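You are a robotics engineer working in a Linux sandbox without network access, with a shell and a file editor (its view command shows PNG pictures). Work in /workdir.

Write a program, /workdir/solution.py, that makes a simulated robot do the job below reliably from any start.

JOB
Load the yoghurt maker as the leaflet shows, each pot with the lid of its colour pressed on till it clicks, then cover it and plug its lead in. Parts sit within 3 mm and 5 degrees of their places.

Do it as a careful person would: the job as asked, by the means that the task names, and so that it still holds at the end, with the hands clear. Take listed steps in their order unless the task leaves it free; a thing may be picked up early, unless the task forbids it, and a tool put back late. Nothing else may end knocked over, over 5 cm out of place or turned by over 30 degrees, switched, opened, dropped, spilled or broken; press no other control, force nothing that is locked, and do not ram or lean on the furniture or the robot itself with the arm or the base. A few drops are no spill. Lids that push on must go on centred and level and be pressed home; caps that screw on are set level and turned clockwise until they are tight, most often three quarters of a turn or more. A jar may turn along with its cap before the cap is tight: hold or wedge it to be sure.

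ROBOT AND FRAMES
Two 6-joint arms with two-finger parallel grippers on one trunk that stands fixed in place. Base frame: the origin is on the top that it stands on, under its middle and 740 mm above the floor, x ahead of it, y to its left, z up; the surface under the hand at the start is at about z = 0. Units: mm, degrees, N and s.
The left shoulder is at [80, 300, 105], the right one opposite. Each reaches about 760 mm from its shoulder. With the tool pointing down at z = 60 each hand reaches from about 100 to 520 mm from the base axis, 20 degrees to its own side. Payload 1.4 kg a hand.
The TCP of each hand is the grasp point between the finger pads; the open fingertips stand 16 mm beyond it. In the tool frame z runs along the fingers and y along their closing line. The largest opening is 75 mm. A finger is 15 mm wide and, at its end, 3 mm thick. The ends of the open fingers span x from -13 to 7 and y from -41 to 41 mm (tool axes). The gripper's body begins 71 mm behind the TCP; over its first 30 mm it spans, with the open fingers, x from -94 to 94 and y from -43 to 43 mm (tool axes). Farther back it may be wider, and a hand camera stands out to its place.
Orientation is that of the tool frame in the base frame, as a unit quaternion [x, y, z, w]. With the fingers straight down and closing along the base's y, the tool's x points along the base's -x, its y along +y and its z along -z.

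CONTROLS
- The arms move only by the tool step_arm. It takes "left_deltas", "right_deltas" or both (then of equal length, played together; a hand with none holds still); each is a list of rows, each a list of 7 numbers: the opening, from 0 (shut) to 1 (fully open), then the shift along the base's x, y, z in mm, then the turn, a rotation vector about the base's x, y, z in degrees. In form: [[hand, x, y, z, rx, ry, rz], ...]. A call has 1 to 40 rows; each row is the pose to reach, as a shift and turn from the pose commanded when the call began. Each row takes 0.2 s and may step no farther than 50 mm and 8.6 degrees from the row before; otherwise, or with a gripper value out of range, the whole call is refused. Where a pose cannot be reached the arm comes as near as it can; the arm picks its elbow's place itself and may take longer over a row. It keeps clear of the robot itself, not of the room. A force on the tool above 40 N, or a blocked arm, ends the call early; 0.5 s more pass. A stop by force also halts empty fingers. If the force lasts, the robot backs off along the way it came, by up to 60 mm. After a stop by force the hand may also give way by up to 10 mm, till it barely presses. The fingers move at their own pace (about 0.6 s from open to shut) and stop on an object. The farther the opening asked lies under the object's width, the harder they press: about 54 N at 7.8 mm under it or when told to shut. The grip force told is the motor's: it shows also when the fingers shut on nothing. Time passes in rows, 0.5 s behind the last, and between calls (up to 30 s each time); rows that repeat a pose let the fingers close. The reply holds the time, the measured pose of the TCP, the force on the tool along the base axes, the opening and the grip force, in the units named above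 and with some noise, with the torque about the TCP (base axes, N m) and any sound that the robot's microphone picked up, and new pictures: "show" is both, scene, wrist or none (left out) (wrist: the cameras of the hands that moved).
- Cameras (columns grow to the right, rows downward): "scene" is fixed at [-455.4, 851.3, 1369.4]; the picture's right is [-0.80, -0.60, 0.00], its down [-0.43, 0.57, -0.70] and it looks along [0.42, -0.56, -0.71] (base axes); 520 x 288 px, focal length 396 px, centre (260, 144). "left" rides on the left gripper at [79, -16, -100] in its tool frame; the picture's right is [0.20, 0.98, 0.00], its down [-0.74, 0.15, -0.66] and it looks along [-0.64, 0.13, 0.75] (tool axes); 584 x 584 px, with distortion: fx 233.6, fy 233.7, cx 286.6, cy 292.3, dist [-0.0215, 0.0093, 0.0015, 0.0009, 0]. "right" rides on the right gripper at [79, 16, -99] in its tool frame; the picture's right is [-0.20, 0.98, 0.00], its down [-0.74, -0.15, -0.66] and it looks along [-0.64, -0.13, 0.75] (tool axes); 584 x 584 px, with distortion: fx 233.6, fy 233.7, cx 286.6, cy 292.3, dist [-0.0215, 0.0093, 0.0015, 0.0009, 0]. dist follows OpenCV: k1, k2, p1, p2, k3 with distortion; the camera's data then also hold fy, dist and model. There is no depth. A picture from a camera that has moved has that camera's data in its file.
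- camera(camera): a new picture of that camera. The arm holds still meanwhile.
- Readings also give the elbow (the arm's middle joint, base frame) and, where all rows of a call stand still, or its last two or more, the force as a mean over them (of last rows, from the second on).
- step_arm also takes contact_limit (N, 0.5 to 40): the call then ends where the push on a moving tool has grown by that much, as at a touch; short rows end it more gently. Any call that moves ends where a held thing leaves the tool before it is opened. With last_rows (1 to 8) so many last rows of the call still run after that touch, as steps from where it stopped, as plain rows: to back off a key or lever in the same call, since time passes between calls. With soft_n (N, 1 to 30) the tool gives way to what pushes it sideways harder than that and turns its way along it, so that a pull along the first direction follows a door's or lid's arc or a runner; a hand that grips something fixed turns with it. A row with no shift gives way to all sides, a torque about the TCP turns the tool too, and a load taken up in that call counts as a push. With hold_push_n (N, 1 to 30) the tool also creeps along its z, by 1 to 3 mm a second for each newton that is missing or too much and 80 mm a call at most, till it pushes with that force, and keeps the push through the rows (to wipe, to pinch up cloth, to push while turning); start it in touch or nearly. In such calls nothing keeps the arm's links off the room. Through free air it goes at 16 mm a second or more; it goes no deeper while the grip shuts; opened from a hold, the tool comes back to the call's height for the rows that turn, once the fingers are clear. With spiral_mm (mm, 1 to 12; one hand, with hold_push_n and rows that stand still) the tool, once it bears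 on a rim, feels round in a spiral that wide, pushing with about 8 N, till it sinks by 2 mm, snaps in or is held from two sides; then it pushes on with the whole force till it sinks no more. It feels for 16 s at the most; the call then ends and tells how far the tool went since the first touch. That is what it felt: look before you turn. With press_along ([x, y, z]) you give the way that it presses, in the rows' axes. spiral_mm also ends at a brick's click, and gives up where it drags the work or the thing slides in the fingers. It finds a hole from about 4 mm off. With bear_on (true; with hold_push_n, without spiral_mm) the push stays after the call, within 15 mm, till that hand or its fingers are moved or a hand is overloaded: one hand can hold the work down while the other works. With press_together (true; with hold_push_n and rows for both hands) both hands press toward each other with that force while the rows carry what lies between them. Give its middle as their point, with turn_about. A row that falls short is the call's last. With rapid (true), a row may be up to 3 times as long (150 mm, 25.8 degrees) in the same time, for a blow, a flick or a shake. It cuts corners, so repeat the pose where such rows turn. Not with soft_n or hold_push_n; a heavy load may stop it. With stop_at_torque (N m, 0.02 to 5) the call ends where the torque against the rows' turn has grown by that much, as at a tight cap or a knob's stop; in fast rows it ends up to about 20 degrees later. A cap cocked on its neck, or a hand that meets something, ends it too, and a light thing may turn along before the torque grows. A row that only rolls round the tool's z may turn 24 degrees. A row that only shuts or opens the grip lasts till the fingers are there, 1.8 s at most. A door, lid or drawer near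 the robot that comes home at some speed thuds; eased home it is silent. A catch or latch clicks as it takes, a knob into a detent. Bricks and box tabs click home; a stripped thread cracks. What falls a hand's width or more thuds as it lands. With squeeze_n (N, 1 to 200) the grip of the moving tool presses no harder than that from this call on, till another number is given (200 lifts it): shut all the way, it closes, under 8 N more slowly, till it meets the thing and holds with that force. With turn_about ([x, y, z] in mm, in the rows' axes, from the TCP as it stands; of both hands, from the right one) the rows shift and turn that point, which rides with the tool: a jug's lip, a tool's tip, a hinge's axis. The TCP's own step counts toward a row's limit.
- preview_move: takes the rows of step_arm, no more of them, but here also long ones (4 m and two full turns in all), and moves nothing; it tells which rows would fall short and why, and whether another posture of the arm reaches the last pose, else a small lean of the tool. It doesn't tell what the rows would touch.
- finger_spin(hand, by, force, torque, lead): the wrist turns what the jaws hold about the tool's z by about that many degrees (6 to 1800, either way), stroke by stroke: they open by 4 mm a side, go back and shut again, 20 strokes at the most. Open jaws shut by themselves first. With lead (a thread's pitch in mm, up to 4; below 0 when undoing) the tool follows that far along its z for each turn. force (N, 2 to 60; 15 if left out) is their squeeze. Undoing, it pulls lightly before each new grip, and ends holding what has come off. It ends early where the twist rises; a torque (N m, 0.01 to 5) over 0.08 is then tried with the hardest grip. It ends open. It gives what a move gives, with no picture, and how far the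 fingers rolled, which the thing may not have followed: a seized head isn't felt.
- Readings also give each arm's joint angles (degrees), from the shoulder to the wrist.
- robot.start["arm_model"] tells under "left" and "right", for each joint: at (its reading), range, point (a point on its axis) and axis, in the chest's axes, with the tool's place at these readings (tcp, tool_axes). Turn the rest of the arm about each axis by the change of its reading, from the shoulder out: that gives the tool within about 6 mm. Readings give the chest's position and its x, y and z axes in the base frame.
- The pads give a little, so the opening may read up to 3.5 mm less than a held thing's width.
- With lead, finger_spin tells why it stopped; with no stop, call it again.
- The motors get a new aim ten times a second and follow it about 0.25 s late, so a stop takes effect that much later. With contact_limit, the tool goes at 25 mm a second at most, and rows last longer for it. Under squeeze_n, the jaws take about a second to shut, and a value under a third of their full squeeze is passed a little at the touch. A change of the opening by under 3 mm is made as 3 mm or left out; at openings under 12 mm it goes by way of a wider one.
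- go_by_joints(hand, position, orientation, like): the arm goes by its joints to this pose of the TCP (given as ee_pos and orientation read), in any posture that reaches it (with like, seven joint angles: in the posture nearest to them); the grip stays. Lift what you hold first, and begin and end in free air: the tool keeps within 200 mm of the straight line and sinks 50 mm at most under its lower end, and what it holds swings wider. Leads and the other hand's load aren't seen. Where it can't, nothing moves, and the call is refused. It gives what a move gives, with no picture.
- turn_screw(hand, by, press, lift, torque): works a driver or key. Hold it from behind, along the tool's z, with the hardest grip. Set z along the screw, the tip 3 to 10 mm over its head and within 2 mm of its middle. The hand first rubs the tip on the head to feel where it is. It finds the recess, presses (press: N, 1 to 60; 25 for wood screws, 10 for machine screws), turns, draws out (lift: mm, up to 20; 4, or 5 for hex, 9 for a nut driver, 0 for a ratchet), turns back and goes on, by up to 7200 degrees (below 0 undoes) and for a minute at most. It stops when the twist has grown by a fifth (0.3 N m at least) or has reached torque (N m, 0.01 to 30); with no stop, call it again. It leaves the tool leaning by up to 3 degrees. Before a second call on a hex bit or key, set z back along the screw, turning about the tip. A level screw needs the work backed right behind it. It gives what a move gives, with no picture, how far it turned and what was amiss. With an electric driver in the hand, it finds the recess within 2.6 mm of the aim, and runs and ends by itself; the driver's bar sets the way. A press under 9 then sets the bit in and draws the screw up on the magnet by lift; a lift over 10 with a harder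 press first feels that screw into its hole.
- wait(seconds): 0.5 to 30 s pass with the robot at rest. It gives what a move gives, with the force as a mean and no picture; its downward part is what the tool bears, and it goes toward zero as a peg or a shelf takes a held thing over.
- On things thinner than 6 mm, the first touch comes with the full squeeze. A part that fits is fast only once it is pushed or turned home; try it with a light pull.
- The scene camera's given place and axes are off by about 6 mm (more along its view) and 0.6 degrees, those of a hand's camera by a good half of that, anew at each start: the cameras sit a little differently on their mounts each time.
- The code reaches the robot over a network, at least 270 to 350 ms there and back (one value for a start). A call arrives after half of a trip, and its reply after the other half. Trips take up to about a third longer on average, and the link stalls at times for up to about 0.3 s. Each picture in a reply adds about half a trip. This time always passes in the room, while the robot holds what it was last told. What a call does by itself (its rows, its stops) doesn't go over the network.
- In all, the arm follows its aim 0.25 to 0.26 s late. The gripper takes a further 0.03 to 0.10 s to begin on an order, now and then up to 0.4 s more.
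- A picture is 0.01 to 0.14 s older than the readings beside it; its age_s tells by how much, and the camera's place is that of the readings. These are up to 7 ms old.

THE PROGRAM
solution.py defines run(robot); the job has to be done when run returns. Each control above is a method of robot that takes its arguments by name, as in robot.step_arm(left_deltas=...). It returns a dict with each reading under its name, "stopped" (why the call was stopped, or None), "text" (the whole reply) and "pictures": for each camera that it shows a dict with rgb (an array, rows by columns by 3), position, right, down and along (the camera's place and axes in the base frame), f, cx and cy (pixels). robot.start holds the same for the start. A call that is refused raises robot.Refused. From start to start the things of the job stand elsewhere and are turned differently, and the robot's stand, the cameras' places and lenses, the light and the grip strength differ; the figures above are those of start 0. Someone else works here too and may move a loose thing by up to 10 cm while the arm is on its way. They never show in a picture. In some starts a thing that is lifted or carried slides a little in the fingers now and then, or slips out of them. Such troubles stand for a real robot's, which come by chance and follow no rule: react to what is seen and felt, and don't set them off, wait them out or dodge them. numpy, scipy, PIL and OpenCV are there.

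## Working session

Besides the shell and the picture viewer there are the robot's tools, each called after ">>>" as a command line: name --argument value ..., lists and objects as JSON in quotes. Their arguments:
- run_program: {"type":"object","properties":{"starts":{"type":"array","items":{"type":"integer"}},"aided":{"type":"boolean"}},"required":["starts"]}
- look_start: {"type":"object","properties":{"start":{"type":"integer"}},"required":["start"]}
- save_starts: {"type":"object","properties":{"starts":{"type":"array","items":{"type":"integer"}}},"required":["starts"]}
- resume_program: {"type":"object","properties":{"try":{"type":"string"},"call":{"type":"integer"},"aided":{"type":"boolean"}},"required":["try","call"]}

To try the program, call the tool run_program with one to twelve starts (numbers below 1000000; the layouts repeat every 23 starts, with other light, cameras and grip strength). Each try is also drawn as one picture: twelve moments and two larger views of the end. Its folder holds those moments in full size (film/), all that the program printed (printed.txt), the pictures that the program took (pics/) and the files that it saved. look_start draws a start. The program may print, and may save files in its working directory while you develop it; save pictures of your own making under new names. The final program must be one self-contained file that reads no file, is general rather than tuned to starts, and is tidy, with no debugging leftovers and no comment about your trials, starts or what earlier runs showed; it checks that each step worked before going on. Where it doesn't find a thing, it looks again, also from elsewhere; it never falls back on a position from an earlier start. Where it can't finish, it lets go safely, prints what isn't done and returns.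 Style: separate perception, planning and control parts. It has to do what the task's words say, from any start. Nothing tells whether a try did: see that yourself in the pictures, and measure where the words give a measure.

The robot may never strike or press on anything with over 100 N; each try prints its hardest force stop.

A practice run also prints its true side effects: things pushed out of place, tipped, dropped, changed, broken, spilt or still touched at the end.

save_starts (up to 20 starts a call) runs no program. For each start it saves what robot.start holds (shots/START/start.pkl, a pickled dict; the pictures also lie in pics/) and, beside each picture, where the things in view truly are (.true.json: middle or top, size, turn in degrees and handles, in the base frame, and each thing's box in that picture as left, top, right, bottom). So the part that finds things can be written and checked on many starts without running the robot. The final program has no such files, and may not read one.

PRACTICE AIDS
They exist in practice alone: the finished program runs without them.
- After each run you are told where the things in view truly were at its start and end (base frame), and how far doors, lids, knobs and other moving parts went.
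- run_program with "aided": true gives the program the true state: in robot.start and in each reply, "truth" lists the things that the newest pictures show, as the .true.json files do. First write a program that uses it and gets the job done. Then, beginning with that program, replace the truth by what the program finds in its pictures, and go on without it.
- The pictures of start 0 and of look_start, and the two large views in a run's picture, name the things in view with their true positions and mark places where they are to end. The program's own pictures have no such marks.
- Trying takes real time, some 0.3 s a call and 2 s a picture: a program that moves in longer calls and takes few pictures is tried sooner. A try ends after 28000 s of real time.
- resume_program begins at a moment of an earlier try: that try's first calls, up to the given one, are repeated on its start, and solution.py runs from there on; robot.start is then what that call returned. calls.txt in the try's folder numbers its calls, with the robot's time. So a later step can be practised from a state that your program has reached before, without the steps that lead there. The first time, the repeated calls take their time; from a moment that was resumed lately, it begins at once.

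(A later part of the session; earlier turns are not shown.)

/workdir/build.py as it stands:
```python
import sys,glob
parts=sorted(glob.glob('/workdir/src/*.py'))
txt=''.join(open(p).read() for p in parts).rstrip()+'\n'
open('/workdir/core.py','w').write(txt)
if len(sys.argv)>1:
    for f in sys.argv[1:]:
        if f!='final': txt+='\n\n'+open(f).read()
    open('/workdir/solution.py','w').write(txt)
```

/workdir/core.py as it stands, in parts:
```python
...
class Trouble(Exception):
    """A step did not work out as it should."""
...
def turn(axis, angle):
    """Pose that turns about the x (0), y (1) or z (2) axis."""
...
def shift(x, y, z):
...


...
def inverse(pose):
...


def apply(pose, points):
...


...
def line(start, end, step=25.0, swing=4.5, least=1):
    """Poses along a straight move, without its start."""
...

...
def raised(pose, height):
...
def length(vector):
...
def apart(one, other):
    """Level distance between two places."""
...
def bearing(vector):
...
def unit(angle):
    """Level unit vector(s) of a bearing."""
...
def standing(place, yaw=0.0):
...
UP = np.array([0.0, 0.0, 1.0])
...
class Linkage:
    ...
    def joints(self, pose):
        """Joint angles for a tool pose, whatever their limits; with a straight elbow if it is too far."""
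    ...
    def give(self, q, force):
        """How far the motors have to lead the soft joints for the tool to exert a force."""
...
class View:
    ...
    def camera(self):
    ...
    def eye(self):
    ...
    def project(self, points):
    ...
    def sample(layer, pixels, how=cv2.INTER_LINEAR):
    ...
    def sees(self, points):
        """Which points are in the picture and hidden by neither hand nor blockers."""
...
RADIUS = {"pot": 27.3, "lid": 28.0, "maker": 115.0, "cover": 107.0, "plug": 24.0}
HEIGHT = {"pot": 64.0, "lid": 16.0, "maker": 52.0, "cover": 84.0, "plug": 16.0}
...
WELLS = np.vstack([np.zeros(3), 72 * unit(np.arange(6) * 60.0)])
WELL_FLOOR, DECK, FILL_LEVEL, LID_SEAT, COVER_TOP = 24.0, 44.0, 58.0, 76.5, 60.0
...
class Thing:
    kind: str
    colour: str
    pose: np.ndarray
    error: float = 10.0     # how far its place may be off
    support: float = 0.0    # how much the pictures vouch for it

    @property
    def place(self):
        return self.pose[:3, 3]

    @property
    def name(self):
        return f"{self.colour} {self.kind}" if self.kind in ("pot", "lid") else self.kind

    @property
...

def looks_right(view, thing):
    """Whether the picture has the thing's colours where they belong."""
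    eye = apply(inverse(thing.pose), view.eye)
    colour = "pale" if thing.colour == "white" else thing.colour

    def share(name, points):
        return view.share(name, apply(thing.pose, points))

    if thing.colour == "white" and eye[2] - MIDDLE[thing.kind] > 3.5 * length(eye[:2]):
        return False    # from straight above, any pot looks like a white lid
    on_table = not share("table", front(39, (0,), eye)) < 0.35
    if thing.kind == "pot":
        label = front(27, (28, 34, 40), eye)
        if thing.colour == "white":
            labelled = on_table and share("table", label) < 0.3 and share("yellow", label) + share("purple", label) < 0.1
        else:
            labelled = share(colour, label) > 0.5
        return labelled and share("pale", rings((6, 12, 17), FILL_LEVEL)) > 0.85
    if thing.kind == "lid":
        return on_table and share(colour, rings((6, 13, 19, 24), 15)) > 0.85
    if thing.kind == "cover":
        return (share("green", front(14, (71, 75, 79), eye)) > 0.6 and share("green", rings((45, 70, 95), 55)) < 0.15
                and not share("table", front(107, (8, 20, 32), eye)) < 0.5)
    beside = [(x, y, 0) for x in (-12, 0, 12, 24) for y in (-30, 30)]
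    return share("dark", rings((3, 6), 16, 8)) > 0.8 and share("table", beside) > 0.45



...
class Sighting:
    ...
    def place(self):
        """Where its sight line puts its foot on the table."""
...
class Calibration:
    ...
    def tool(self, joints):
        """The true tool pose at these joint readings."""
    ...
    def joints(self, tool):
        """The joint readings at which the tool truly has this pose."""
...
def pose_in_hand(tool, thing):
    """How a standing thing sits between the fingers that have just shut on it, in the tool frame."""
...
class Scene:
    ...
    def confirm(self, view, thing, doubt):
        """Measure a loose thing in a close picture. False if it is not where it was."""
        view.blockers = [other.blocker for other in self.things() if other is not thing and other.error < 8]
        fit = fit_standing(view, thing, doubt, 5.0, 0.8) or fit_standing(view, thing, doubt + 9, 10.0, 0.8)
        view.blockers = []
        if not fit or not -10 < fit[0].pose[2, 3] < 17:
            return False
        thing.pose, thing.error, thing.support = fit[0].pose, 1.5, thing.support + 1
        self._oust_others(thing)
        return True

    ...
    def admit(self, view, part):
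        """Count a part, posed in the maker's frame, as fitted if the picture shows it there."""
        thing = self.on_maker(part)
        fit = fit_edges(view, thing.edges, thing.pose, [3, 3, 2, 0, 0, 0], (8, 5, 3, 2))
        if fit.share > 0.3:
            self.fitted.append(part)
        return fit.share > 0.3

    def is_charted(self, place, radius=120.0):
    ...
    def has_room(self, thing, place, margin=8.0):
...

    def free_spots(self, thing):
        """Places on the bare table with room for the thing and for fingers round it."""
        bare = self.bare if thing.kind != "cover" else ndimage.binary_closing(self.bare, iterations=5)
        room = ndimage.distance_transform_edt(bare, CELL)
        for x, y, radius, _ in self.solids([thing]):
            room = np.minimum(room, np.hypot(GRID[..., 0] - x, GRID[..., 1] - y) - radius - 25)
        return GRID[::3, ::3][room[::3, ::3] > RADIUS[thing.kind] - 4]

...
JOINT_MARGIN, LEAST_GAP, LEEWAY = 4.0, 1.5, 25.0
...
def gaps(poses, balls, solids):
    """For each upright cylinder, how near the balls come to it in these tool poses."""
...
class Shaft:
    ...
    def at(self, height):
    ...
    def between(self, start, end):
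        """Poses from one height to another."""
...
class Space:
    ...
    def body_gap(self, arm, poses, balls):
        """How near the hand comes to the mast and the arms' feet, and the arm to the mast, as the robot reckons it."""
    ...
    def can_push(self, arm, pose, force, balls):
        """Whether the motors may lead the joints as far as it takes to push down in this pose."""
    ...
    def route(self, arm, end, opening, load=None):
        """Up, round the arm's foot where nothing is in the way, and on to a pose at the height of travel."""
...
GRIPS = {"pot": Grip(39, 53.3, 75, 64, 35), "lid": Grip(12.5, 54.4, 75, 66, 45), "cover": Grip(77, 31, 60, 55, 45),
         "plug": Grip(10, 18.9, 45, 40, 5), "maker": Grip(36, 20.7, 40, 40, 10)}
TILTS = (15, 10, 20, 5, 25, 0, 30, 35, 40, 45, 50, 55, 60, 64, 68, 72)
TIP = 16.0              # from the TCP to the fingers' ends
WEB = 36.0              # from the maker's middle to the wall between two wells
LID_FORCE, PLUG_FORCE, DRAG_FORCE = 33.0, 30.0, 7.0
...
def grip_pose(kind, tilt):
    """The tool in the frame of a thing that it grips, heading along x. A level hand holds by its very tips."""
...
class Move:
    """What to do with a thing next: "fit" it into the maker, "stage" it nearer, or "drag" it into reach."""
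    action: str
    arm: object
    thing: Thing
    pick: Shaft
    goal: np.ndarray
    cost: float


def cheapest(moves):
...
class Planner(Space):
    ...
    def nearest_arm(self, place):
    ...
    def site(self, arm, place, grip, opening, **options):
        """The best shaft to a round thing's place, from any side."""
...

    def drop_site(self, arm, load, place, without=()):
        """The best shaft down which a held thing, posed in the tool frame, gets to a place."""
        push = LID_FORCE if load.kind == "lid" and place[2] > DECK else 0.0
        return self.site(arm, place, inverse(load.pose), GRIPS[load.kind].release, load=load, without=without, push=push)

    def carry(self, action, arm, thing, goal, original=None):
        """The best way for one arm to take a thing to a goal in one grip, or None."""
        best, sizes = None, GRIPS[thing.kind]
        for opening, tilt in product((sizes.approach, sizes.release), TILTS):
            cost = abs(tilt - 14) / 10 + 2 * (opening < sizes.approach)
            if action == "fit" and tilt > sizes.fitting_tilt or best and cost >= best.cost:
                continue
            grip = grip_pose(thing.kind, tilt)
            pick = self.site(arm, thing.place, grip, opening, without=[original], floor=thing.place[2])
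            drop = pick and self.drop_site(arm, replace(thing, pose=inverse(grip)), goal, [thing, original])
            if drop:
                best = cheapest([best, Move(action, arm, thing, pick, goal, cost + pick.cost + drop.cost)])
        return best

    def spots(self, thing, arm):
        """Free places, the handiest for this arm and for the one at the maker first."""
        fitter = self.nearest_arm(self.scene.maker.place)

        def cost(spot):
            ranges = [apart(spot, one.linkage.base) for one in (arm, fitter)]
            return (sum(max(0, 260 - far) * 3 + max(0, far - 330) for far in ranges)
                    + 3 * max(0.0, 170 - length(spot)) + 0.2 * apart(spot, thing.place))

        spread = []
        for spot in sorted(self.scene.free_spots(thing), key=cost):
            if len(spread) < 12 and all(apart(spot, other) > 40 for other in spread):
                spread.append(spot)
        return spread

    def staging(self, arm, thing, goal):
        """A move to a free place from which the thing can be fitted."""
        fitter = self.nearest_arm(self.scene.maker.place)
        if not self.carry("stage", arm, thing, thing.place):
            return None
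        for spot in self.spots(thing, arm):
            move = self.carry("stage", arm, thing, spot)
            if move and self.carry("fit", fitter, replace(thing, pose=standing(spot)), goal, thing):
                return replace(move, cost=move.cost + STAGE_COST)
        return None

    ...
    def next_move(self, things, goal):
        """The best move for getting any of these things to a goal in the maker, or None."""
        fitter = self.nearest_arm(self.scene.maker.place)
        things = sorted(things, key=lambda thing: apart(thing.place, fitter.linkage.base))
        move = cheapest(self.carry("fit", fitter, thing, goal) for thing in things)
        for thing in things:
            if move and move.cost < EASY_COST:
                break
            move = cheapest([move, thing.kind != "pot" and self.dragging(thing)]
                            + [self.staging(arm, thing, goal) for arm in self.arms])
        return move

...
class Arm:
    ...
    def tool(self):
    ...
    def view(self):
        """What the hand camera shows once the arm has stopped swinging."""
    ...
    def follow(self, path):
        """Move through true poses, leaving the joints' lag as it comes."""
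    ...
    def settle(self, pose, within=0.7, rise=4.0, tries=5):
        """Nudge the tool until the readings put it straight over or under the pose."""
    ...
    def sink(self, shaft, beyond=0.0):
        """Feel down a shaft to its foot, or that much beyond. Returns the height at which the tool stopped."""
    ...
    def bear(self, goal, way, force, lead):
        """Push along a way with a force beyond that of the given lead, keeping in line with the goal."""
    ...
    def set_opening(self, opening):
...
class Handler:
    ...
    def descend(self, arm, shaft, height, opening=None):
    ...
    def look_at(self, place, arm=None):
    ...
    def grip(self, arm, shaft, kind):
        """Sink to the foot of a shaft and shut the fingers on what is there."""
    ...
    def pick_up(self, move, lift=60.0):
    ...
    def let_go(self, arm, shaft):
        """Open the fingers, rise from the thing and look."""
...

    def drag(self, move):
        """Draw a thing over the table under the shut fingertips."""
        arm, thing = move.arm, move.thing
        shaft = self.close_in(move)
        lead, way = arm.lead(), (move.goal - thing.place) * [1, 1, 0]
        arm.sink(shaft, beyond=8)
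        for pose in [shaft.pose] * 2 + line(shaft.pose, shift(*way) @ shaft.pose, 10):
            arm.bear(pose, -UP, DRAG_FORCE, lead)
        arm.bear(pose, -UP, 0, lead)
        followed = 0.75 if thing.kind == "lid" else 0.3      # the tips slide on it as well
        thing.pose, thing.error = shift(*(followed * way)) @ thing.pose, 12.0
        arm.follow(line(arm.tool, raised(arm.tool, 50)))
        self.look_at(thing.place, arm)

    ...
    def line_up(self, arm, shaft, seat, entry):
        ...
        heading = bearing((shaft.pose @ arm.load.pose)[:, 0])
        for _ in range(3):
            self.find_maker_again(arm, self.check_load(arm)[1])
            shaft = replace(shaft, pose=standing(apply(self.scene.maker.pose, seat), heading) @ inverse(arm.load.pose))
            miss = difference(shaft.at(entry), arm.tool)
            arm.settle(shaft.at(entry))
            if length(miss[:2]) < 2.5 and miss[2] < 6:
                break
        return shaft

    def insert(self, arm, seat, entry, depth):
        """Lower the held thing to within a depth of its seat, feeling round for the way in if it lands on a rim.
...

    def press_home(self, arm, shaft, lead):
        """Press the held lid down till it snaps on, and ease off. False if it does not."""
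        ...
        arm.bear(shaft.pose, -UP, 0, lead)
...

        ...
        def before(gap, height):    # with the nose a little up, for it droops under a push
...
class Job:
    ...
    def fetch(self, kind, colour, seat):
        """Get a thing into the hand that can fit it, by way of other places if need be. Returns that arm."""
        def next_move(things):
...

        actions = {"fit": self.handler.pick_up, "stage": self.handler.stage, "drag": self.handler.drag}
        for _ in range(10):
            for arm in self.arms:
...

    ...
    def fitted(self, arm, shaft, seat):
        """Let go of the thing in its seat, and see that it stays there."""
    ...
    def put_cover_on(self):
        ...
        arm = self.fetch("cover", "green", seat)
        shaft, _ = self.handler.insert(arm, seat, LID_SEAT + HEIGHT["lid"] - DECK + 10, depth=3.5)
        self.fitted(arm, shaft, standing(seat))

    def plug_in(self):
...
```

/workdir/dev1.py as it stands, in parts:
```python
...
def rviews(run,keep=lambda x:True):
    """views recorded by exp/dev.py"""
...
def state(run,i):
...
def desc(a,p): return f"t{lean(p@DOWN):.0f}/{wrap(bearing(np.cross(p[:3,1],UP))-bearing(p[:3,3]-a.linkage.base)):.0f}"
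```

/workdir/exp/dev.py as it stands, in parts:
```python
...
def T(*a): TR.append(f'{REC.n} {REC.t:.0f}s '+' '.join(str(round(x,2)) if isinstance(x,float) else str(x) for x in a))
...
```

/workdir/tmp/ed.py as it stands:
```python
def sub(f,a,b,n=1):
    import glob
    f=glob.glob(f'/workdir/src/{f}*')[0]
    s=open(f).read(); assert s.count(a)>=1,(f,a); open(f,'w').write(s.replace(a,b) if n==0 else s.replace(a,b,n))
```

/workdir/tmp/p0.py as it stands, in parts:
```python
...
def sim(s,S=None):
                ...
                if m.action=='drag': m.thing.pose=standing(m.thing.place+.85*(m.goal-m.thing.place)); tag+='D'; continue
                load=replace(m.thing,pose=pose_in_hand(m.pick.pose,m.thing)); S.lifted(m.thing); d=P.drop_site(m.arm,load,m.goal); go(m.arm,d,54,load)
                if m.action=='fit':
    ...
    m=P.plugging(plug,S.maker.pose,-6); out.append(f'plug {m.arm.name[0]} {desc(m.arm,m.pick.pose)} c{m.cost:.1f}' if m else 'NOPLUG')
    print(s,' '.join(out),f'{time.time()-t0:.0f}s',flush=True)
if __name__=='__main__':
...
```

```bash
cd /workdir
cat tmp/s4.py; grep -n "" runs/056_start56/printed.txt | head -20; ./trc 056_start56 551 600 | cut -c1-170 | head -40
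```

```text
from dev1 import *
def prof(v,lid):
    eye=apply(inverse(lid.pose),v.eye); out=[]
    for r in (0,10,16,18,20,21,22,23,24,25,26,27):
        P=apply(lid.pose,r*unit(bearing(eye)+180+np.arange(-70,71,10))+15.5*UP); ok=v.sees(P)
        out.append(np.median(v.sample(v.image,v.project(P)).mean(1)[ok]) if ok.sum()>3 else np.nan)
    return np.array(out)
np.set_printoptions(precision=0)
for run,lo,hi in (('056_start56',330,700),('052_start60',330,420)):
  V=rviews(run,lambda x:lo<x['n']<hi and x['by'] in('inspect','descend') and not x['load'])
  for n,v in V.items():
    L=[t for t in v.scene.loose if t.kind=='lid']
    if not L: continue
    t=min(L,key=lambda t:apart(t.place,v.tool[:3,3]))
    if v.scene.confirm(v,t,8): print(n,t.colour,round(length(v.eye-t.place)),round(lean(shift(0,0,0)@np.eye(4))+math.degrees(math.atan2(apart(v.eye,t.place),v.eye[2]))),prof(v,t))
1:481 lid_pot ('yellow', 1) the right arm was stopped
2:643 lid_pot ('yellow', 5) the yellow lid does not go down into its place
3:741 lid_pot ('yellow', 5) the yellow lid does not go down into its place
4:839 lid_pot ('yellow', 5) the yellow lid does not go down into its place
5:934 lid_pot ('yellow', 5) the yellow lid does not go down into its place
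6:1025 lid_pot ('yellow', 5) the yellow lid does not go down into its place
7:Could not press a yellow lid on the pot in well 5: the yellow lid does not go down into its place.
8:Not done: press a yellow lid on the pot in well 5; put the cover on; plug the lead in.
9:calls 1039 time 1809.0 cpu 224
551 1061s  admit True 1.00/46 [-0.1 -0.4 -0.4] ([ 292., -335.,   76.]), 0)
551 1061s STEP 15 lid_pot ('yellow', 5) cpu171
551 1061s plan 0
551 1061s lookout [ 458.3 -296.3   -0.2]
553 1066s plan 0
553 1066s lookout [ 320. -300.    0.]
555 1070s plan 0
555 1070s lookout [ 243.8 -116.2    0. ]
557 1076s plan 1 fit right yellow lid [255.9  -6.    0. ] t15/0 [ 430.9 -332.6   76.3] 3.56
559 1085s  confirm yellow lid True [255.   -5.6   2. ] 1.00/46 ([244.,  -8.,   0.]), 180)
559 1085s plan 1 fit right yellow lid [255.   -5.6   2. ] t15/0 [ 430.9 -332.6   76.3] 3.56
562 1092s  drift 0.71
562 1092s  confirm yellow lid True [253.7  -3.7   2.2] 1.00/47 ([244.,  -8.,   0.]), 180)
568 1100s  sink -0.32 off [ 0.1 -0.7] F [-0.2  0.7  1.6]
572 1106s  load [-0.7  0.1 11.8] pitch 14.93 lean 0.21 [253.   -0.5  60.7] 1.00/36 1.00/36 w 54.8 ([243.,  -4.,  57.]), 180)
574 1112s  load [-1.   0.3 12. ] pitch 15.28 lean 0.16 [ 432.3 -334.3  116.8] 1.00/36 1.00/36 w 54.8 ([ 418., -337.,  116.]), 179)
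574 1112s  maker True [ 368.5 -297.5   -0.1] 90.44 0.61/239 n2 ([ 357.2, -302.5,    0. ]), 90.0)
576 1116s  load [-1.   0.3 12.1] pitch 15.07 lean 0.55 [ 429.4 -334.1  105.9] 1.00/36 1.00/36 w 54.8 ([ 415., -337.,  104.]), 180)
576 1116s  maker True [ 368.5 -297.9    0.1] 90.47 0.61/239 n2 ([ 357.2, -302.5,    0. ]), 90.0)
578 1118s  drift 0.64
578 1118s  load [-1.   0.4 12.1] pitch 14.92 lean 0.12 [ 431.2 -333.8   98.1] 1.00/36 1.00/36 w 54.8 ([ 417., -337.,   97.]), 180)
578 1118s  maker True [ 368.1 -297.3    0. ] 90.57 0.63/238 n2 ([ 357.2, -302.5,    0. ]), 90.0)
582 1124s  sink 11.18 off [-1.1  0.1] F [ 0.4 -0.4 17.7]
583 1125s   bear 0 [ 0.   0.8 12.4 -0.2 -0.1 -0.2] [-3.1 -0.1 -1.8] False
585 1127s  load [-1.2  0.4 12.4] pitch 15.17 lean 0.68 [ 434.3 -332.1   99.9] 1.00/36 1.00/36 w 54.8 ([ 420., -336.,   99.]), 179)
585 1127s  maker True [ 368.3 -296.8    0.1] 90.72 0.63/239 n2 ([ 357.2, -302.5,    0. ]), 90.0)
588 1131s  load [-1.2  0.4 12.4] pitch 15.01 lean 0.62 [ 431.2 -331.4   98.8] 1.00/36 1.00/36 w 54.8 ([ 417., -335.,   98.]), 179)
588 1131s  maker True [ 368.4 -296.9   -0.3] 90.54 0.64/246 n2 ([ 357.2, -302.5,    0. ]), 90.0)
593 1138s  sink 11.56 off [-0.5 -0.1] F [ 1.6 -0.6 14.9]
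594 1140s   bear 0 [-0.2  0.1 12.3 -0.1 -0.4  0.1] [-2.   0.7 -0.7] False
596 1142s  load [-1.3  0.4 12.4] pitch 15.15 lean 0.01 [ 429.7 -333.    99.3] 1.00/36 1.00/36 w 54.8 ([ 415., -334.,   98.]), 180)
596 1142s  maker True [ 368.3 -298.6    0.2] 90.24 0.61/239 n2 ([ 357.2, -302.5,    0. ]), 90.0)
```

```bash
cd /workdir; cat > tmp/s5.py <<'E'
from dev1 import *
def ratio(v,lid):
    away=unit(bearing(lid.place-v.eye)+np.arange(-70,71,10))
    def bright(*radii):
        P=np.vstack([lid.place+r*away+15.5*UP for r in radii]); ok=v.sees(P)
        return np.median(v.sample(v.image,v.project(P)).mean(1)[ok]) if ok.mean()>.25 else np.nan
    return bright(16,17,18),bright(0,3),bright(25,26)
rows=[]
for d in sorted(glob.glob('runs/05[26]_*'))[int(sys.argv[1])::2]:
  run=d[5:]
  V=rviews(run,lambda x:x['by'] in('inspect','descend') and not x['load'] and len(x['fitted'])>=7 and len(x['fitted'])<14)
  for n,v in V.items():
    L=[t for t in v.scene.loose if t.kind=='lid']
    if not L: continue
    t=min(L,key=lambda t:apart(t.place,v.tool[:3,3]))
    tr=[x for x in v.truth if x['name'].endswith('lid')]
    if not tr: continue
    tr=min(tr,key=lambda x:apart(x['centre'],t.place))
    if v.scene.confirm(v,t,8): rows.append((run,n,v.bys[0],t.colour,length(v.eye-t.place),math.degrees(math.atan2(apart(v.eye,t.place),v.eye[2])),tr['tilt'],*ratio(v,t)))
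pickle.dump(rows,open(f'tmp/s5_{sys.argv[1]}.pkl','wb'))
E
(./py tmp/s5.py 0 & sleep 3; ./py tmp/s5.py 1; wait); python3 - <<'E'
import pickle,numpy as np
R=sum((pickle.load(open(f'/workdir/tmp/s5_{i}.pkl','rb')) for i in (0,1)),[])
for by in('inspect','descend'):
  for c in('white','purple','yellow'):
    for up in (0,1):
        r=np.array([x[4:] for x in R if x[2]==by and x[3]==c and (x[6]>90)==up],float)
        if len(r): 
            q=r[:,3]/(r[:,4]+r[:,5])*2; print(by,c,up,len(r),'nan',np.isnan(q).sum(),np.round(np.nanpercentile(q,[0,5,50,100]),2),'dist',np.round(np.percentile(r[:,0],[0,100])),'ang',np.round(np.percentile(r[:,1],[0,100])))
for x in R:
    q=x[7]/(x[8]+x[9])*2
    if not q>.88: print(x[:4],np.round(x[4:],0),round(q,2))
E
```

```text
inspect white 0 18 nan 0 [1.   1.   1.02 1.03] dist [202. 244.] ang [26. 49.]
inspect purple 0 59 nan 0 [0.98 0.99 1.   1.04] dist [193. 251.] ang [22. 49.]
inspect yellow 0 62 nan 0 [0.97 0.98 1.   1.02] dist [199. 257.] ang [21. 49.]
inspect yellow 1 5 nan 0 [0.69 0.69 0.71 0.72] dist [234. 239.] ang [27. 28.]
descend white 0 16 nan 0 [1.   1.   1.02 1.05] dist [152. 178.] ang [37. 60.]
descend purple 0 59 nan 0 [0.97 0.98 0.99 1.06] dist [146. 184.] ang [30. 62.]
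descend yellow 0 62 nan 0 [0.97 0.97 0.99 1.05] dist [149. 186.] ang [27. 61.]
descend yellow 1 5 nan 0 [0.63 0.63 0.65 0.66] dist [178. 181.] ang [38. 39.]
('056_start56', 559, 'inspect', 'yellow') [239.  27. 180. 113. 158. 159.] 0.72
('056_start56', 562, 'descend', 'yellow') [181.  39. 180.  91. 135. 145.] 0.65
('056_start56', 658, 'inspect', 'yellow') [236.  27. 180. 123. 169. 177.] 0.71
('056_start56', 661, 'descend', 'yellow') [180.  39. 180.  98. 142. 156.] 0.66
('056_start56', 756, 'inspect', 'yellow') [234.  28. 180. 110. 156. 157.] 0.7
('056_start56', 759, 'descend', 'yellow') [181.  38. 180.  87. 131. 142.] 0.64
('056_start56', 854, 'inspect', 'yellow') [236.  27. 179. 119. 164. 171.] 0.71
('056_start56', 857, 'descend', 'yellow') [178.  39. 179.  83. 123. 133.] 0.65
('056_start56', 949, 'inspect', 'yellow') [235.  27. 180. 114. 163. 169.] 0.69
('056_start56', 952, 'descend', 'yellow') [179.  38. 180.  88. 133. 146.] 0.63
```

```bash
cd /workdir; PYTHONPATH=tmp python3 - <<'E'
from ed import sub
sub('40','''    support: float = 0.0    # how much the pictures vouch for it
''','''    support: float = 0.0    # how much the pictures vouch for it
    upturned: bool = False
''')
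sub('40','''def looks_right(view, thing):''','''def is_upturned(view, lid):
    """A lid's top is plain, while its hollow side shows a darker wall inside the far rim."""
    away = unit(bearing(lid.place - view.eye) + np.arange(-70, 71, 10))

    def brightness(*radii):
        points = np.vstack([lid.place + radius * away + 15.5 * UP for radius in radii])
        seen = view.sees(points)
        return np.median(view.sample(view.image, view.project(points))[seen].mean(1)) if seen.mean() > 0.25 else math.nan

    return bool(brightness(16, 17, 18) < 0.45 * (brightness(0, 3) + brightness(25, 26)))


def looks_right(view, thing):''')
sub('55','''        thing.pose, thing.error, thing.support = fit[0].pose, 1.5, thing.support + 1
''','''        thing.pose, thing.error, thing.support = fit[0].pose, 1.5, thing.support + 1
        thing.upturned = thing.kind == "lid" and is_upturned(view, thing)
''')
sub('55','''        if fit.share > 0.3:
            self.fitted.append(part)
        return fit.share > 0.3
''','''        sits = fit.share > 0.3 and fit.pose[2, 3] < thing.place[2] + 3.3
        if sits:
            self.fitted.append(part)
        return sits
''')
sub('55','''if the picture shows it there."""''','''if the picture shows it there and all the way down."""''')
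sub('55','''    def free_spots(self, thing):
        """Places on the bare table with room for the thing and for fingers round it."""''','''    def free_spots(self, thing, margin):
        """Places on the bare table with room for the thing, for fingers round it and for a margin more."""''')
sub('55','> RADIUS[thing.kind] - 4]','> RADIUS[thing.kind] + margin - 4]')

sub('65','''TIP = 16.0 ''','''FLIP_TILTS = (45, 40, 35)
LEVEL, ON_RIM = np.eye(4), shift(-30, 0, 22.6) @ turn(1, 55)    # how a thing is set down: a lid on its rim to flip it
TIP = 16.0 ''')
sub('65','''"""What to do with a thing next: "fit" it into the maker, "stage" it nearer, or "drag" it into reach."""''',
 '''"""What to do with a thing next: "fit" it into the maker, "stage" it nearer, "drag" it into reach or "flip" it."""''')
sub('65','''    def drop_site(self, arm, load, place, without=()):
        """The best shaft down which a held thing, posed in the tool frame, gets to a place."""
        push = LID_FORCE if load.kind == "lid" and place[2] > DECK else 0.0
        return self.site(arm, place, inverse(load.pose), GRIPS[load.kind].release, load=load, without=without, push=push)
''','''    def drop_site(self, arm, load, place, attitude=LEVEL, without=()):
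        """The best shaft down which a held thing, posed in the tool frame, gets to a place."""
        push = LID_FORCE if load.kind == "lid" and place[2] > DECK else 0.0
        return self.site(arm, place, attitude @ inverse(load.pose), GRIPS[load.kind].release,
                         load=load, without=without, push=push)
''')
sub('65','''        for opening, tilt in product((sizes.approach, sizes.release), TILTS):
''','''        tilts, attitude = (FLIP_TILTS, ON_RIM) if action == "flip" else (TILTS, LEVEL)
        for opening, tilt in product((sizes.approach, sizes.release), tilts):
''')
sub('65','goal, [thing, original])','goal, attitude, [thing, original])')
sub('65','''    def spots(self, thing, arm):''','''    def spots(self, thing, arm, margin=0.0):''')
sub('65','self.scene.free_spots(thing)','self.scene.free_spots(thing, margin)')
sub('65','''    def staging(self, arm, thing, goal):
        """A move to a free place from which the thing can be fitted."""
        fitter = self.nearest_arm(self.scene.maker.place)
        if not self.carry("stage", arm, thing, thing.place):
            return None
        for spot in self.spots(thing, arm):
            move = self.carry("stage", arm, thing, spot)
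            if move and self.carry("fit", fitter, replace(thing, pose=standing(spot)), goal, thing):
''','''    def flipping(self, arm, lid, original=None):
        """A move that turns an upturned lid over on a free place."""
        if not any(self.site(arm, lid.place, grip_pose("lid", tilt), GRIPS["lid"].release, without=[original])
                   for tilt in FLIP_TILTS):
            return None
        return next(filter(None, (self.carry("flip", arm, lid, spot, original) for spot in self.spots(lid, arm, 25))), None)

    def main_move(self, thing, goal, original=None):
        """The move that fits a thing from where it is, or that flips it if it needs that first; or None."""
        if thing.upturned:
            return cheapest(self.flipping(arm, thing, original) for arm in self.arms)
        return self.carry("fit", self.nearest_arm(self.scene.maker.place), thing, goal, original)

    def staging(self, arm, thing, goal):
        """A move to a free place from which the thing's main move can be made."""
        if not self.carry("stage", arm, thing, thing.place):
            return None
        for spot in self.spots(thing, arm):
            move = self.carry("stage", arm, thing, spot)
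            if move and self.main_move(replace(thing, pose=standing(spot)), goal, thing):
''')
sub('65','''move = cheapest(self.carry("fit", fitter, thing, goal) for thing in things)''','''move = cheapest(self.main_move(thing, goal) for thing in things)''')

sub('75','''    def drag(self, move):''','''    def flip(self, move):
        """Stand an upturned lid on its rim, and wheel it over between the fingers, which hold it only lightly for that."""
        arm = move.arm
        self.pick_up(move)
        shaft = self.planner.drop_site(arm, arm.load, move.goal, ON_RIM)
        if not shaft or not self.scene.has_room(arm.load, move.goal):
            raise Trouble("there is no room to turn the lid over")
        self.descend(arm, shaft, 25)
        arm.settle(shaft.at(15), within=3.0)
        lead, way = arm.lead(), 45 * unit(bearing((shaft.pose @ arm.load.pose)[:, 0]))
        arm.sink(shaft, beyond=15)
        arm.set_opening(GRIPS["lid"].width - 1.5)
        for pose in line(shaft.pose, shift(*way) @ shaft.pose, 5):
            arm.bear(pose, -UP, DRAG_FORCE, lead)
        arm.bear(pose, -UP, 0, lead)
        self.scene.loose.append(replace(arm.load, pose=standing(move.goal + way / 2), error=15.0, upturned=False))
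        self.let_go(arm, replace(shaft, pose=pose))
        self.look_at(move.goal + way / 2, arm)

    def drag(self, move):''')
sub('75','''    def press_home(self''','''    def rub_in(self, arm, shaft, lead):
        """Rub the held cover to all sides, so that it drops inside the maker's rim if it has landed on it."""
        inward = bearing(arm.linkage.base - shaft.pose[:3, 3])
        for side in [10 * unit(inward + angle) for angle in range(0, 360, 60)] + [np.zeros(3)]:
            arm.bear(shaft.pose, -UP, 4, lead + arm.linkage.give(arm.joints, side))
        arm.bear(shaft.pose, -UP, 0, lead)

    def take_again(self, arm, shaft, load):
        """Go back down a shaft to a thing that has just been let go, and grip it as before."""
        arm.follow(shaft.between(arm.tool[2, 3] - shaft.pose[2, 3], 35))
        arm.settle(shaft.at(25), within=1.0)
        self.grip(arm, replace(shaft, pose=shaft.at(3)), load.kind)
        arm.load = load

    def press_home(self''')
sub('80','''        actions = {"fit": self.handler.pick_up, "stage": self.handler.stage, "drag": self.handler.drag}
''','''        actions = {"fit": self.handler.pick_up, "stage": self.handler.stage, "drag": self.handler.drag,
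                   "flip": self.handler.flip}
''')
sub('80','''        shaft, _ = self.handler.insert(arm, seat, LID_SEAT + HEIGHT["lid"] - DECK + 10, depth=3.5)
        self.fitted(arm, shaft, standing(seat))
''','''        for _ in range(3):
            shaft, lead = self.handler.insert(arm, seat, LID_SEAT + HEIGHT["lid"] - DECK + 10, depth=10)
            self.handler.rub_in(arm, shaft, lead)
            cover = arm.load
            with suppress(Trouble):
                return self.fitted(arm, shaft, standing(seat))
            self.handler.take_again(arm, shaft, cover)
        raise Trouble("the cover does not go down inside the rim")
''')
E
./mk 056_start57 16 17; python3 build.py
cat > tmp/f1.py <<'E'
from dev1 import *
S,A,P=state('056_start56',15)
S.loose=[t for t in S.loose if t.kind!='lid']
goal=apply(S.maker.pose,WELLS[5]+LID_SEAT*UP)
for pl in [(255,-6,0),(200,-200,0),(170,-330,0),(520,-300,0),(400,100,0),(380,-480,0),(150,120,0),(620,-100,0)]:
    t=Thing('lid','yellow',standing(pl),2,2,True); S.loose.append(t); t0=time.time()
    m=P.next_move([t],goal)
    print(pl,m and (m.action,m.arm.name,desc(m.arm,m.pick.pose),m.goal,round(m.cost,1)),f'{time.time()-t0:.0f}s',end=' ')
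    if m and m.action=='flip':
        load=replace(t,pose=pose_in_hand(m.pick.pose,t)); S.loose.remove(t); d=P.drop_site(m.arm,load,m.goal,ON_RIM); print(desc(m.arm,d.pose),m.arm.calibration.joints(d.pose),d.offsets[-1],end=' ')
        m.arm.tool=m.pick.top; P.route(m.arm,d.top,54,load)
    else: S.loose.remove(t)
    print()
E
./py tmp/f1.py; ./mk 056_start57 16 17
```

```text
633 1218s STEP 16 put_cover_on () cpu163
(255, -6, 0) ('flip', 'left', 't35/0', array([195.,   0.,   0.]), np.float64(6.3)) 13s t20/93 [ 52.65  20.34 107.08  58.48  70.02  75.26] [ -5.82  14.9  118.34  -0.    -0.     0.  ] 
(200, -200, 0) ('flip', 'left', 't35/0', array([195.,   0.,   0.]), np.float64(6.3)) 12s t20/93 [ 52.65  20.34 107.08  58.48  70.02  75.26] [ -5.82  14.9  118.34  -0.    -0.     0.  ] 
(170, -330, 0) ('drag', 'right', 't5/-30', array([ 193.15, -336.31,    0.  ]), np.float64(14.7)) 9s 
(520, -300, 0) None 3s 
(400, 100, 0) ('flip', 'left', 't35/0', array([195.,   0.,   0.]), np.float64(6.3)) 9s t20/93 [ 52.65  20.34 107.08  58.48  70.02  75.26] [ -5.82  14.9  118.34  -0.    -0.     0.  ] 
(380, -480, 0) None 161s 
(150, 120, 0) ('flip', 'left', 't35/46', array([180.,   0.,   0.]), np.float64(7.2)) 15s t20/93 [ 54.86  19.25 108.57  58.15  70.04  75.02] [ -3.88  11.36 118.34  -0.    -0.     0.  ] 
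(620, -100, 0) ('stage', 'right', 't40/15', array([270., -45.,   0.]), np.float64(9.5)) 20s 
633 1218s STEP 16 put_cover_on () cpu163
```

```bash
cd /workdir; PYTHONPATH=tmp python3 - <<'E'
from ed import sub
sub('20','''def standing(place''','''def heading_of(tool):
    """The bearing square to the fingers' closing line that points away from the hand's camera."""
    return bearing(np.cross(tool[:3, 1], UP))


def standing(place''')
sub('55','''    heading = bearing(np.cross(tool[:3, 1], UP))
    yaw = heading + 180 if thing.kind == "plug" else heading
    pose = inverse(tool) @ standing(thing.place, yaw)
''','''    pose = inverse(tool) @ standing(thing.place, heading_of(tool) + 180 * (thing.kind == "plug"))
''')
sub('60','leeway=0.0, push=0.0):','leeway=0.0, push=0.0, onward=0.0):')
sub('60','''        If the hand is to push down at the shaft's foot, it must have room to give way, and the motors to lead it.
''','''        At the shaft's foot the hand may have to push down with a force, giving way to it, and to move onward.
''')
sub('60','''            free = np.minimum(gaps(poses + [raised(pose, -0.2 * push)], hand, solids), gaps(drawn_in, carried, solids) - 4)
            if free.min() < LEAST_GAP:
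                continue
            body = self.body_gap(arm, poses, hand)
            if push and not self.can_push(arm, pose, push, hand):
                continue
''','''            last = shift(*(onward * unit(heading_of(pose)))) @ pose
            free = np.minimum(gaps(poses + [raised(last, -7 * bool(push))], hand, solids), gaps(drawn_in, carried, solids) - 4)
            if free.min() < LEAST_GAP or push and not self.can_push(arm, last, push, hand):
                continue
            body = self.body_gap(arm, poses, hand)
''')
sub('65','''FLIP_TILTS = (45, 40, 35)
LEVEL, ON_RIM = np.eye(4), shift(-30, 0, 22.6) @ turn(1, 55)    # how a thing is set down: a lid on its rim to flip it
''','''FLIP_TILTS, FLIP_STROKE = (45, 40, 35), 45.0
ON_RIM = shift(-30, 0, 22.6) @ turn(1, 55)      # how a lid is set down to be flipped
''')
sub('65','''    def drop_site(self, arm, load, place, attitude=LEVEL, without=()):
        """The best shaft down which a held thing, posed in the tool frame, gets to a place."""
        push = LID_FORCE if load.kind == "lid" and place[2] > DECK else 0.0
        return self.site(arm, place, attitude @ inverse(load.pose), GRIPS[load.kind].release,
                         load=load, without=without, push=push)
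''','''    def drop_site(self, action, arm, load, place, without=()):
        """The best shaft down which a held thing, posed in the tool frame, gets to a place."""
        site = partial(self.site, arm, place, opening=GRIPS[load.kind].release, load=load, without=without)
        if action == "flip":
            return site(ON_RIM @ inverse(load.pose), push=DRAG_FORCE, onward=FLIP_STROKE)
        return site(inverse(load.pose), push=LID_FORCE * ((action, load.kind) == ("fit", "lid")))
''')
sub('65','''        tilts, attitude = (FLIP_TILTS, ON_RIM) if action == "flip" else (TILTS, LEVEL)
        for opening, tilt in product((sizes.approach, sizes.release), tilts):
''','''        for opening, tilt in product((sizes.approach, sizes.release), FLIP_TILTS if action == "flip" else TILTS):
''')
sub('65','self.drop_site(arm, replace(thing, pose=inverse(grip)), goal, attitude, [thing, original])','self.drop_site(action, arm, replace(thing, pose=inverse(grip)), goal, [thing, original])')
sub('75','self.planner.drop_site(arm, arm.load, move.goal)','self.planner.drop_site("stage", arm, arm.load, move.goal)')
sub('75','self.planner.drop_site(arm, arm.load, move.goal, ON_RIM)','self.planner.drop_site("flip", arm, arm.load, move.goal)')
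sub('75','self.planner.drop_site(arm, arm.load, apply(','self.planner.drop_site("fit", arm, arm.load, apply(')
sub('75','45 * unit(bearing((shaft.pose @ arm.load.pose)[:, 0]))','FLIP_STROKE * unit(heading_of(shaft.pose))')
E
sed -i 's/P.drop_site(m.arm,load,m.goal)/P.drop_site(m.action,m.arm,load,m.goal)/' tmp/p0.py
sed -i 's/P.drop_site(m.arm,load,m.goal,ON_RIM)/P.drop_site("flip",m.arm,load,m.goal)/' tmp/f1.py
cat > tmp/f2.py <<'E'
from dev1 import *
S,A,P=state('056_start56',15)
S.loose=[t for t in S.loose if t.kind!='lid']; print([(t.name,t.place) for t in S.loose],S.maker.place)
goal=apply(S.maker.pose,WELLS[5]+LID_SEAT*UP)
t=Thing('lid','yellow',standing((380,-480,0)),2,2,True); S.loose.append(t)
for a in A:
    print(a.name,P.carry('stage',a,t,t.place) is not None,np.array(P.spots(t,a))[:,:2].tolist(),np.array(P.spots(t,a,25))[:,:2].tolist())
a=A[1]
print([bool(P.site(a,t.place,grip_pose('lid',k),66,without=[None])) for k in FLIP_TILTS])
for s in P.spots(t,a)[:5]:
    t0=time.time(); m=P.carry('stage',a,t,s); print(s,m and desc(a,m.pick.pose),bool(P.main_move(replace(t,pose=standing(s)),goal,t)),time.time()-t0)
E
./py tmp/f2.py; ./mk 056_start57 16 17
```

```text
[('cover', array([537.3 ,  35.96,   0.  ])), ('plug', array([ -57.28, -181.96,    0.  ])), ('plug', array([ 289.98, -117.85,    0.  ]))] [ 368.27 -297.15   -0.21]
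left False [[195.0, 0.0], [165.0, -30.0], [165.0, 30.0], [225.0, -30.0], [240.0, 15.0], [195.0, -60.0], [210.0, 45.0], [270.0, -45.0], [240.0, -75.0], [270.0, 45.0], [285.0, 0.0], [180.0, 75.0]] [[195.0, 0.0], [165.0, -30.0], [165.0, 30.0], [225.0, -30.0], [240.0, 15.0], [195.0, -60.0], [210.0, 45.0], [270.0, -30.0], [270.0, 45.0], [180.0, 75.0], [240.0, 75.0], [300.0, 0.0]]
right True [[345.0, -465.0], [315.0, -495.0], [300.0, -450.0], [285.0, -525.0], [270.0, -480.0], [240.0, -510.0], [255.0, -555.0], [210.0, -540.0], [225.0, -585.0], [180.0, -570.0], [135.0, -555.0], [150.0, -600.0]] [[315.0, -480.0], [300.0, -525.0], [270.0, -480.0], [255.0, -525.0], [240.0, -570.0], [210.0, -525.0], [195.0, -570.0], [165.0, -540.0], [165.0, -600.0], [135.0, -570.0], [345.0, -510.0], [285.0, -570.0]]
[True, True, True]
[ 345. -465.    0.] t10/0 False 7.9346818923950195
[ 315. -495.    0.] t15/0 False 8.443651914596558
[ 300. -450.    0.] t15/0 False 10.515833377838135
[ 285. -525.    0.] t15/0 False 12.493947982788086
[ 270. -480.    0.] t15/0 False 12.112401723861694
633 1218s STEP 16 put_cover_on () cpu163
```

>>> resume_program --try "056_start57" --call 633 --aided true

```text
start 57: the program ran to its end; ended at 1316 s after 48 calls; force stops 0; side effects: none; picture: runs/057_start57/film.png
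truly, at the start (base frame, mm): yoghurt maker middle [352.0, -292.0, 26.0], turned -90.0 degrees; plain yoghurt pot middle [494.0, -510.0, 32.0], turned -171.0 degrees; damson yoghurt pot middle [286.0, -485.0, 32.0], turned 113.0 degrees; quince yoghurt pot middle [153.0, -444.0, 32.0], turned -16.0 degrees; damson yoghurt pot middle [583.0, -641.0, 32.0], turned 98.0 degrees; quince yoghurt pot middle [205.0, -616.0, 32.0], turned -87.0 degrees; damson yoghurt pot middle [372.0, -700.0, 32.0], turned 150.0 degrees; quince yoghurt pot middle [390.0, -547.0, 32.0], turned 150.0 degrees; clear cover middle [543.0, 47.0, 42.0], turned -90.0 degrees; white pot lid middle [298.0, 54.0, 8.0], turned -75.0 degrees; purple pot lid middle [257.0, 216.0, 8.0], turned 38.0 degrees; yellow pot lid middle [154.0, -120.0, 8.0], turned 151.0 degrees; purple pot lid middle [401.0, 245.0, 8.0], turned -167.0 degrees; yellow pot lid middle [88.0, -598.0, 8.0], turned 75.0 degrees; purple pot lid middle [283.0, -36.0, 8.0], turned -93.0 degrees; yellow pot lid middle [104.0, 56.0, 8.0], turned 72.0 degrees
truly, at the end (base frame, mm): yoghurt maker middle [353.0, -293.0, 26.0], turned -90.0 degrees; plain yoghurt pot middle [355.0, -299.0, 56.0], turned -145.0 degrees; quince yoghurt pot middle [417.0, -335.0, 56.0], turned 66.0 degrees; damson yoghurt pot middle [417.0, -264.0, 56.0], turned 125.0 degrees; damson yoghurt pot middle [355.0, -372.0, 56.0], turned 143.0 degrees; quince yoghurt pot middle [292.0, -336.0, 56.0], turned -167.0 degrees; clear cover middle [356.0, -300.0, 86.0], turned -126.0 degrees; white pot lid middle [355.0, -299.0, 84.0], turned -131.0 degrees; purple pot lid middle [355.0, -372.0, 84.0], turned -31.0 degrees; yellow pot lid middle [292.0, -336.0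, 84.0], turned 110.0 degrees; purple pot lid middle [417.0, -264.0, 84.0], turned 44.0 degrees; yellow pot lid middle [355.0, -229.0, 84.0], turned 158.0 degrees; yellow pot lid middle [417.0, -335.0, 84.0], turned -17.0 degrees
The maker is loaded, covered and plugged in.
calls 681 time 1315.5 cpu 4
```

```bash
cd /workdir; cut -c1-200 runs/057_start57/trace.txt | tail -22
```

```text
635 1227s  confirm cover True [543.9  41.9   7. ] 1.00/42 (array([543.,  47.,   0.]), 0)
635 1227s plan 1 fit right cover [543.9  41.9   7. ] t40/0 [ 354.3 -302.8   45.3] 3.24
638 1232s  confirm cover True [542.6  43.8   8.8] 1.00/42 (array([543.,  47.,   0.]), 0)
644 1240s  sink -1.04 off [-0.2 -0.1] F [5.3 1.9 0.8]
649 1248s  load [-0.2 -0.1 76.4] pitch 39.55 lean 0.17 [540.5  43.1  51. ] 1.00/26 1.00/26 w 31.1 (array([541.,  47.,  44.]), 0)
652 1262s  load [-0.3 -0.  76.4] pitch 39.61 lean 1.12 [ 349.6 -305.   139.6] 0.96/25 0.96/25 w 31.1 (array([ 352., -301.,  137.]), 1)
652 1262s  maker True [ 356.5 -304.2    0.2] 89.5 0.74/200 n2 (array([ 357.2, -301.5,    0. ]), 90.0)
654 1266s  load [-0.3 -0.  76.5] pitch 39.57 lean 1.91 [ 348.2 -304.8  110.3] 1.00/26 1.00/26 w 31.1 (array([ 351., -301.,  108.]), 2)
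654 1266s  maker True [ 356.3 -304.1    0.6] 89.53 0.79/224 n2 (array([ 357.2, -301.5,    0. ]), 90.0)
657 1270s  load [-0.4 -0.1 76.5] pitch 39.45 lean 0.09 [ 356.  -304.1  101.9] 0.96/25 0.96/25 w 31.1 (array([ 358., -300.,  100.]), 0)
657 1270s  maker True [ 356.2 -303.7    0.6] 89.62 0.74/210 n2 (array([ 357.2, -301.5,    0. ]), 90.0)
668 1284s  sink 0.89 off [-0.8 -0.1] F [-2.6  0.4  6.3]
669 1287s   bear 4 [-5.6 -0.2 -1.6 -0.2  0.3  0.3] [3.5 0.3 9.9] False
670 1289s   bear 4 [-3.6 -4.8 -1.3 -0.7 -0.  -0.3] [-2.4 11.2 13.4] False
671 1292s   bear 4 [-0.9 -3.8  0.6 -0.6 -0.3 -0.5] [-11.7   7.    9.8] False
672 1294s   bear 4 [ 0.6 -0.6  2.3 -0.1 -0.4 -0.4] [-9.9  0.3  3.1] False
673 1297s   bear 4 [ 0.1  3.8  2.5  0.3 -0.2  0.2] [-4.6 -6.2  1.5] False
674 1299s   bear 4 [-2.8  3.7  0.1  0.4  0.3  0.4] [ 2.6 -3.   7.9] False
675 1302s   bear 4 [-0.9 -0.9  0.2  0.1 -0.1 -0.1] [-5.7  2.3  7.4] False
676 1303s   bear 0 [-0.8 -0.6  1.4  0.  -0.4  0.1] [0.3 0.7 1.6] False
680 1309s  drift 0.55
680 1309s  admit True 0.91/40 [-0.3  0.8  1.2] (array([ 356., -300.,   44.]), 0)
```

```bash
cd /workdir; cat > exp/cv.py <<'E'
def put_cover_on(self):
    seat = DECK * UP
    arm = self.fetch("cover", "green", seat)
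    for k,off in enumerate([(0,-3.5),(0,3.5),(3.5,0),(-3.5,0),(2.5,-2.5),(0,-4.5),(0,-3.5)]):
        shaft, lead = self.handler.insert(arm, seat+(*off,0), LID_SEAT + HEIGHT["lid"] - DECK + 10, depth=10)
        if k<6: self.handler.rub_in(arm, shaft, lead)
        else: arm.bear(shaft.pose,-UP,0,lead)
        cover = arm.load
        try: self.fitted(arm, shaft, standing(seat)); self.scene.fitted.pop()
        except Trouble: T('NOT SEATED')
        self.handler.take_again(arm, shaft, cover)
    shaft, lead = self.handler.insert(arm, seat, LID_SEAT + HEIGHT["lid"] - DECK + 10, depth=10)
    self.handler.rub_in(arm, shaft, lead); self.fitted(arm, shaft, standing(seat))
Job.put_cover_on=put_cover_on
E
EXTRA=exp/cv.py ./mk 056_start57 16 17
```

```text
633 1218s STEP 16 put_cover_on () cpu163
```

>>> resume_program --try "056_start57" --call 633 --aided true

```text
start 57: the program ran to its end; ended at 2031 s after 383 calls; force stops 0; side effects: none; picture: runs/058_start57/film.png
truly, at the start (base frame, mm): yoghurt maker middle [352.0, -292.0, 26.0], turned -90.0 degrees; plain yoghurt pot middle [494.0, -510.0, 32.0], turned -171.0 degrees; damson yoghurt pot middle [286.0, -485.0, 32.0], turned 113.0 degrees; quince yoghurt pot middle [153.0, -444.0, 32.0], turned -16.0 degrees; damson yoghurt pot middle [583.0, -641.0, 32.0], turned 98.0 degrees; quince yoghurt pot middle [205.0, -616.0, 32.0], turned -87.0 degrees; damson yoghurt pot middle [372.0, -700.0, 32.0], turned 150.0 degrees; quince yoghurt pot middle [390.0, -547.0, 32.0], turned 150.0 degrees; clear cover middle [543.0, 47.0, 42.0], turned -90.0 degrees; white pot lid middle [298.0, 54.0, 8.0], turned -75.0 degrees; purple pot lid middle [257.0, 216.0, 8.0], turned 38.0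 degrees; yellow pot lid middle [154.0, -120.0, 8.0], turned 151.0 degrees; purple pot lid middle [401.0, 245.0, 8.0], turned -167.0 degrees; yellow pot lid middle [88.0, -598.0, 8.0], turned 75.0 degrees; purple pot lid middle [283.0, -36.0, 8.0], turned -93.0 degrees; yellow pot lid middle [104.0, 56.0, 8.0], turned 72.0 degrees
truly, at the end (base frame, mm): yoghurt maker middle [353.0, -292.0, 26.0], turned -90.0 degrees; plain yoghurt pot middle [355.0, -300.0, 56.0], turned -145.0 degrees; damson yoghurt pot middle [293.0, -264.0, 56.0], turned 161.0 degrees; quince yoghurt pot middle [417.0, -335.0, 56.0], turned 66.0 degrees; damson yoghurt pot middle [417.0, -264.0, 56.0], turned 125.0 degrees; quince yoghurt pot middle [355.0, -229.0, 56.0], turned -23.0 degrees; damson yoghurt pot middle [355.0, -372.0, 56.0], turned 143.0 degrees; quince yoghurt pot middle [292.0, -336.0, 56.0], turned -167.0 degrees; clear cover middle [355.0, -300.0, 86.0], turned -123.0 degrees; white pot lid middle [355.0, -300.0, 84.0], turned -131.0 degrees; purple pot lid middle [355.0, -372.0, 84.0], turned -30.0 degrees; yellow pot lid middle [292.0, -336.0, 84.0], turned 110.0 degrees; purple pot lid middle [417.0, -264.0, 84.0], turned 44.0 degrees; yellow pot lid middle [355.0, -229.0, 84.0], turned 158.0 degrees; purple pot lid middle [293.0, -264.0, 84.0], turned -134.0 degrees; yellow pot lid middle [417.0, -335.0, 84.0], turned -17.0 degrees
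918 put_cover_on () the fingers missed the cover
941 put_cover_on () no cover is to be found within reach
965 put_cover_on () no cover is to be found within reach
989 put_cover_on () no cover is to be found within reach
1013 put_cover_on () no cover is to be found within reach
Could not put the cover on: no cover is to be found within reach.
Not done: put the cover on.
calls 1016 time 2031.2 cpu 54
```

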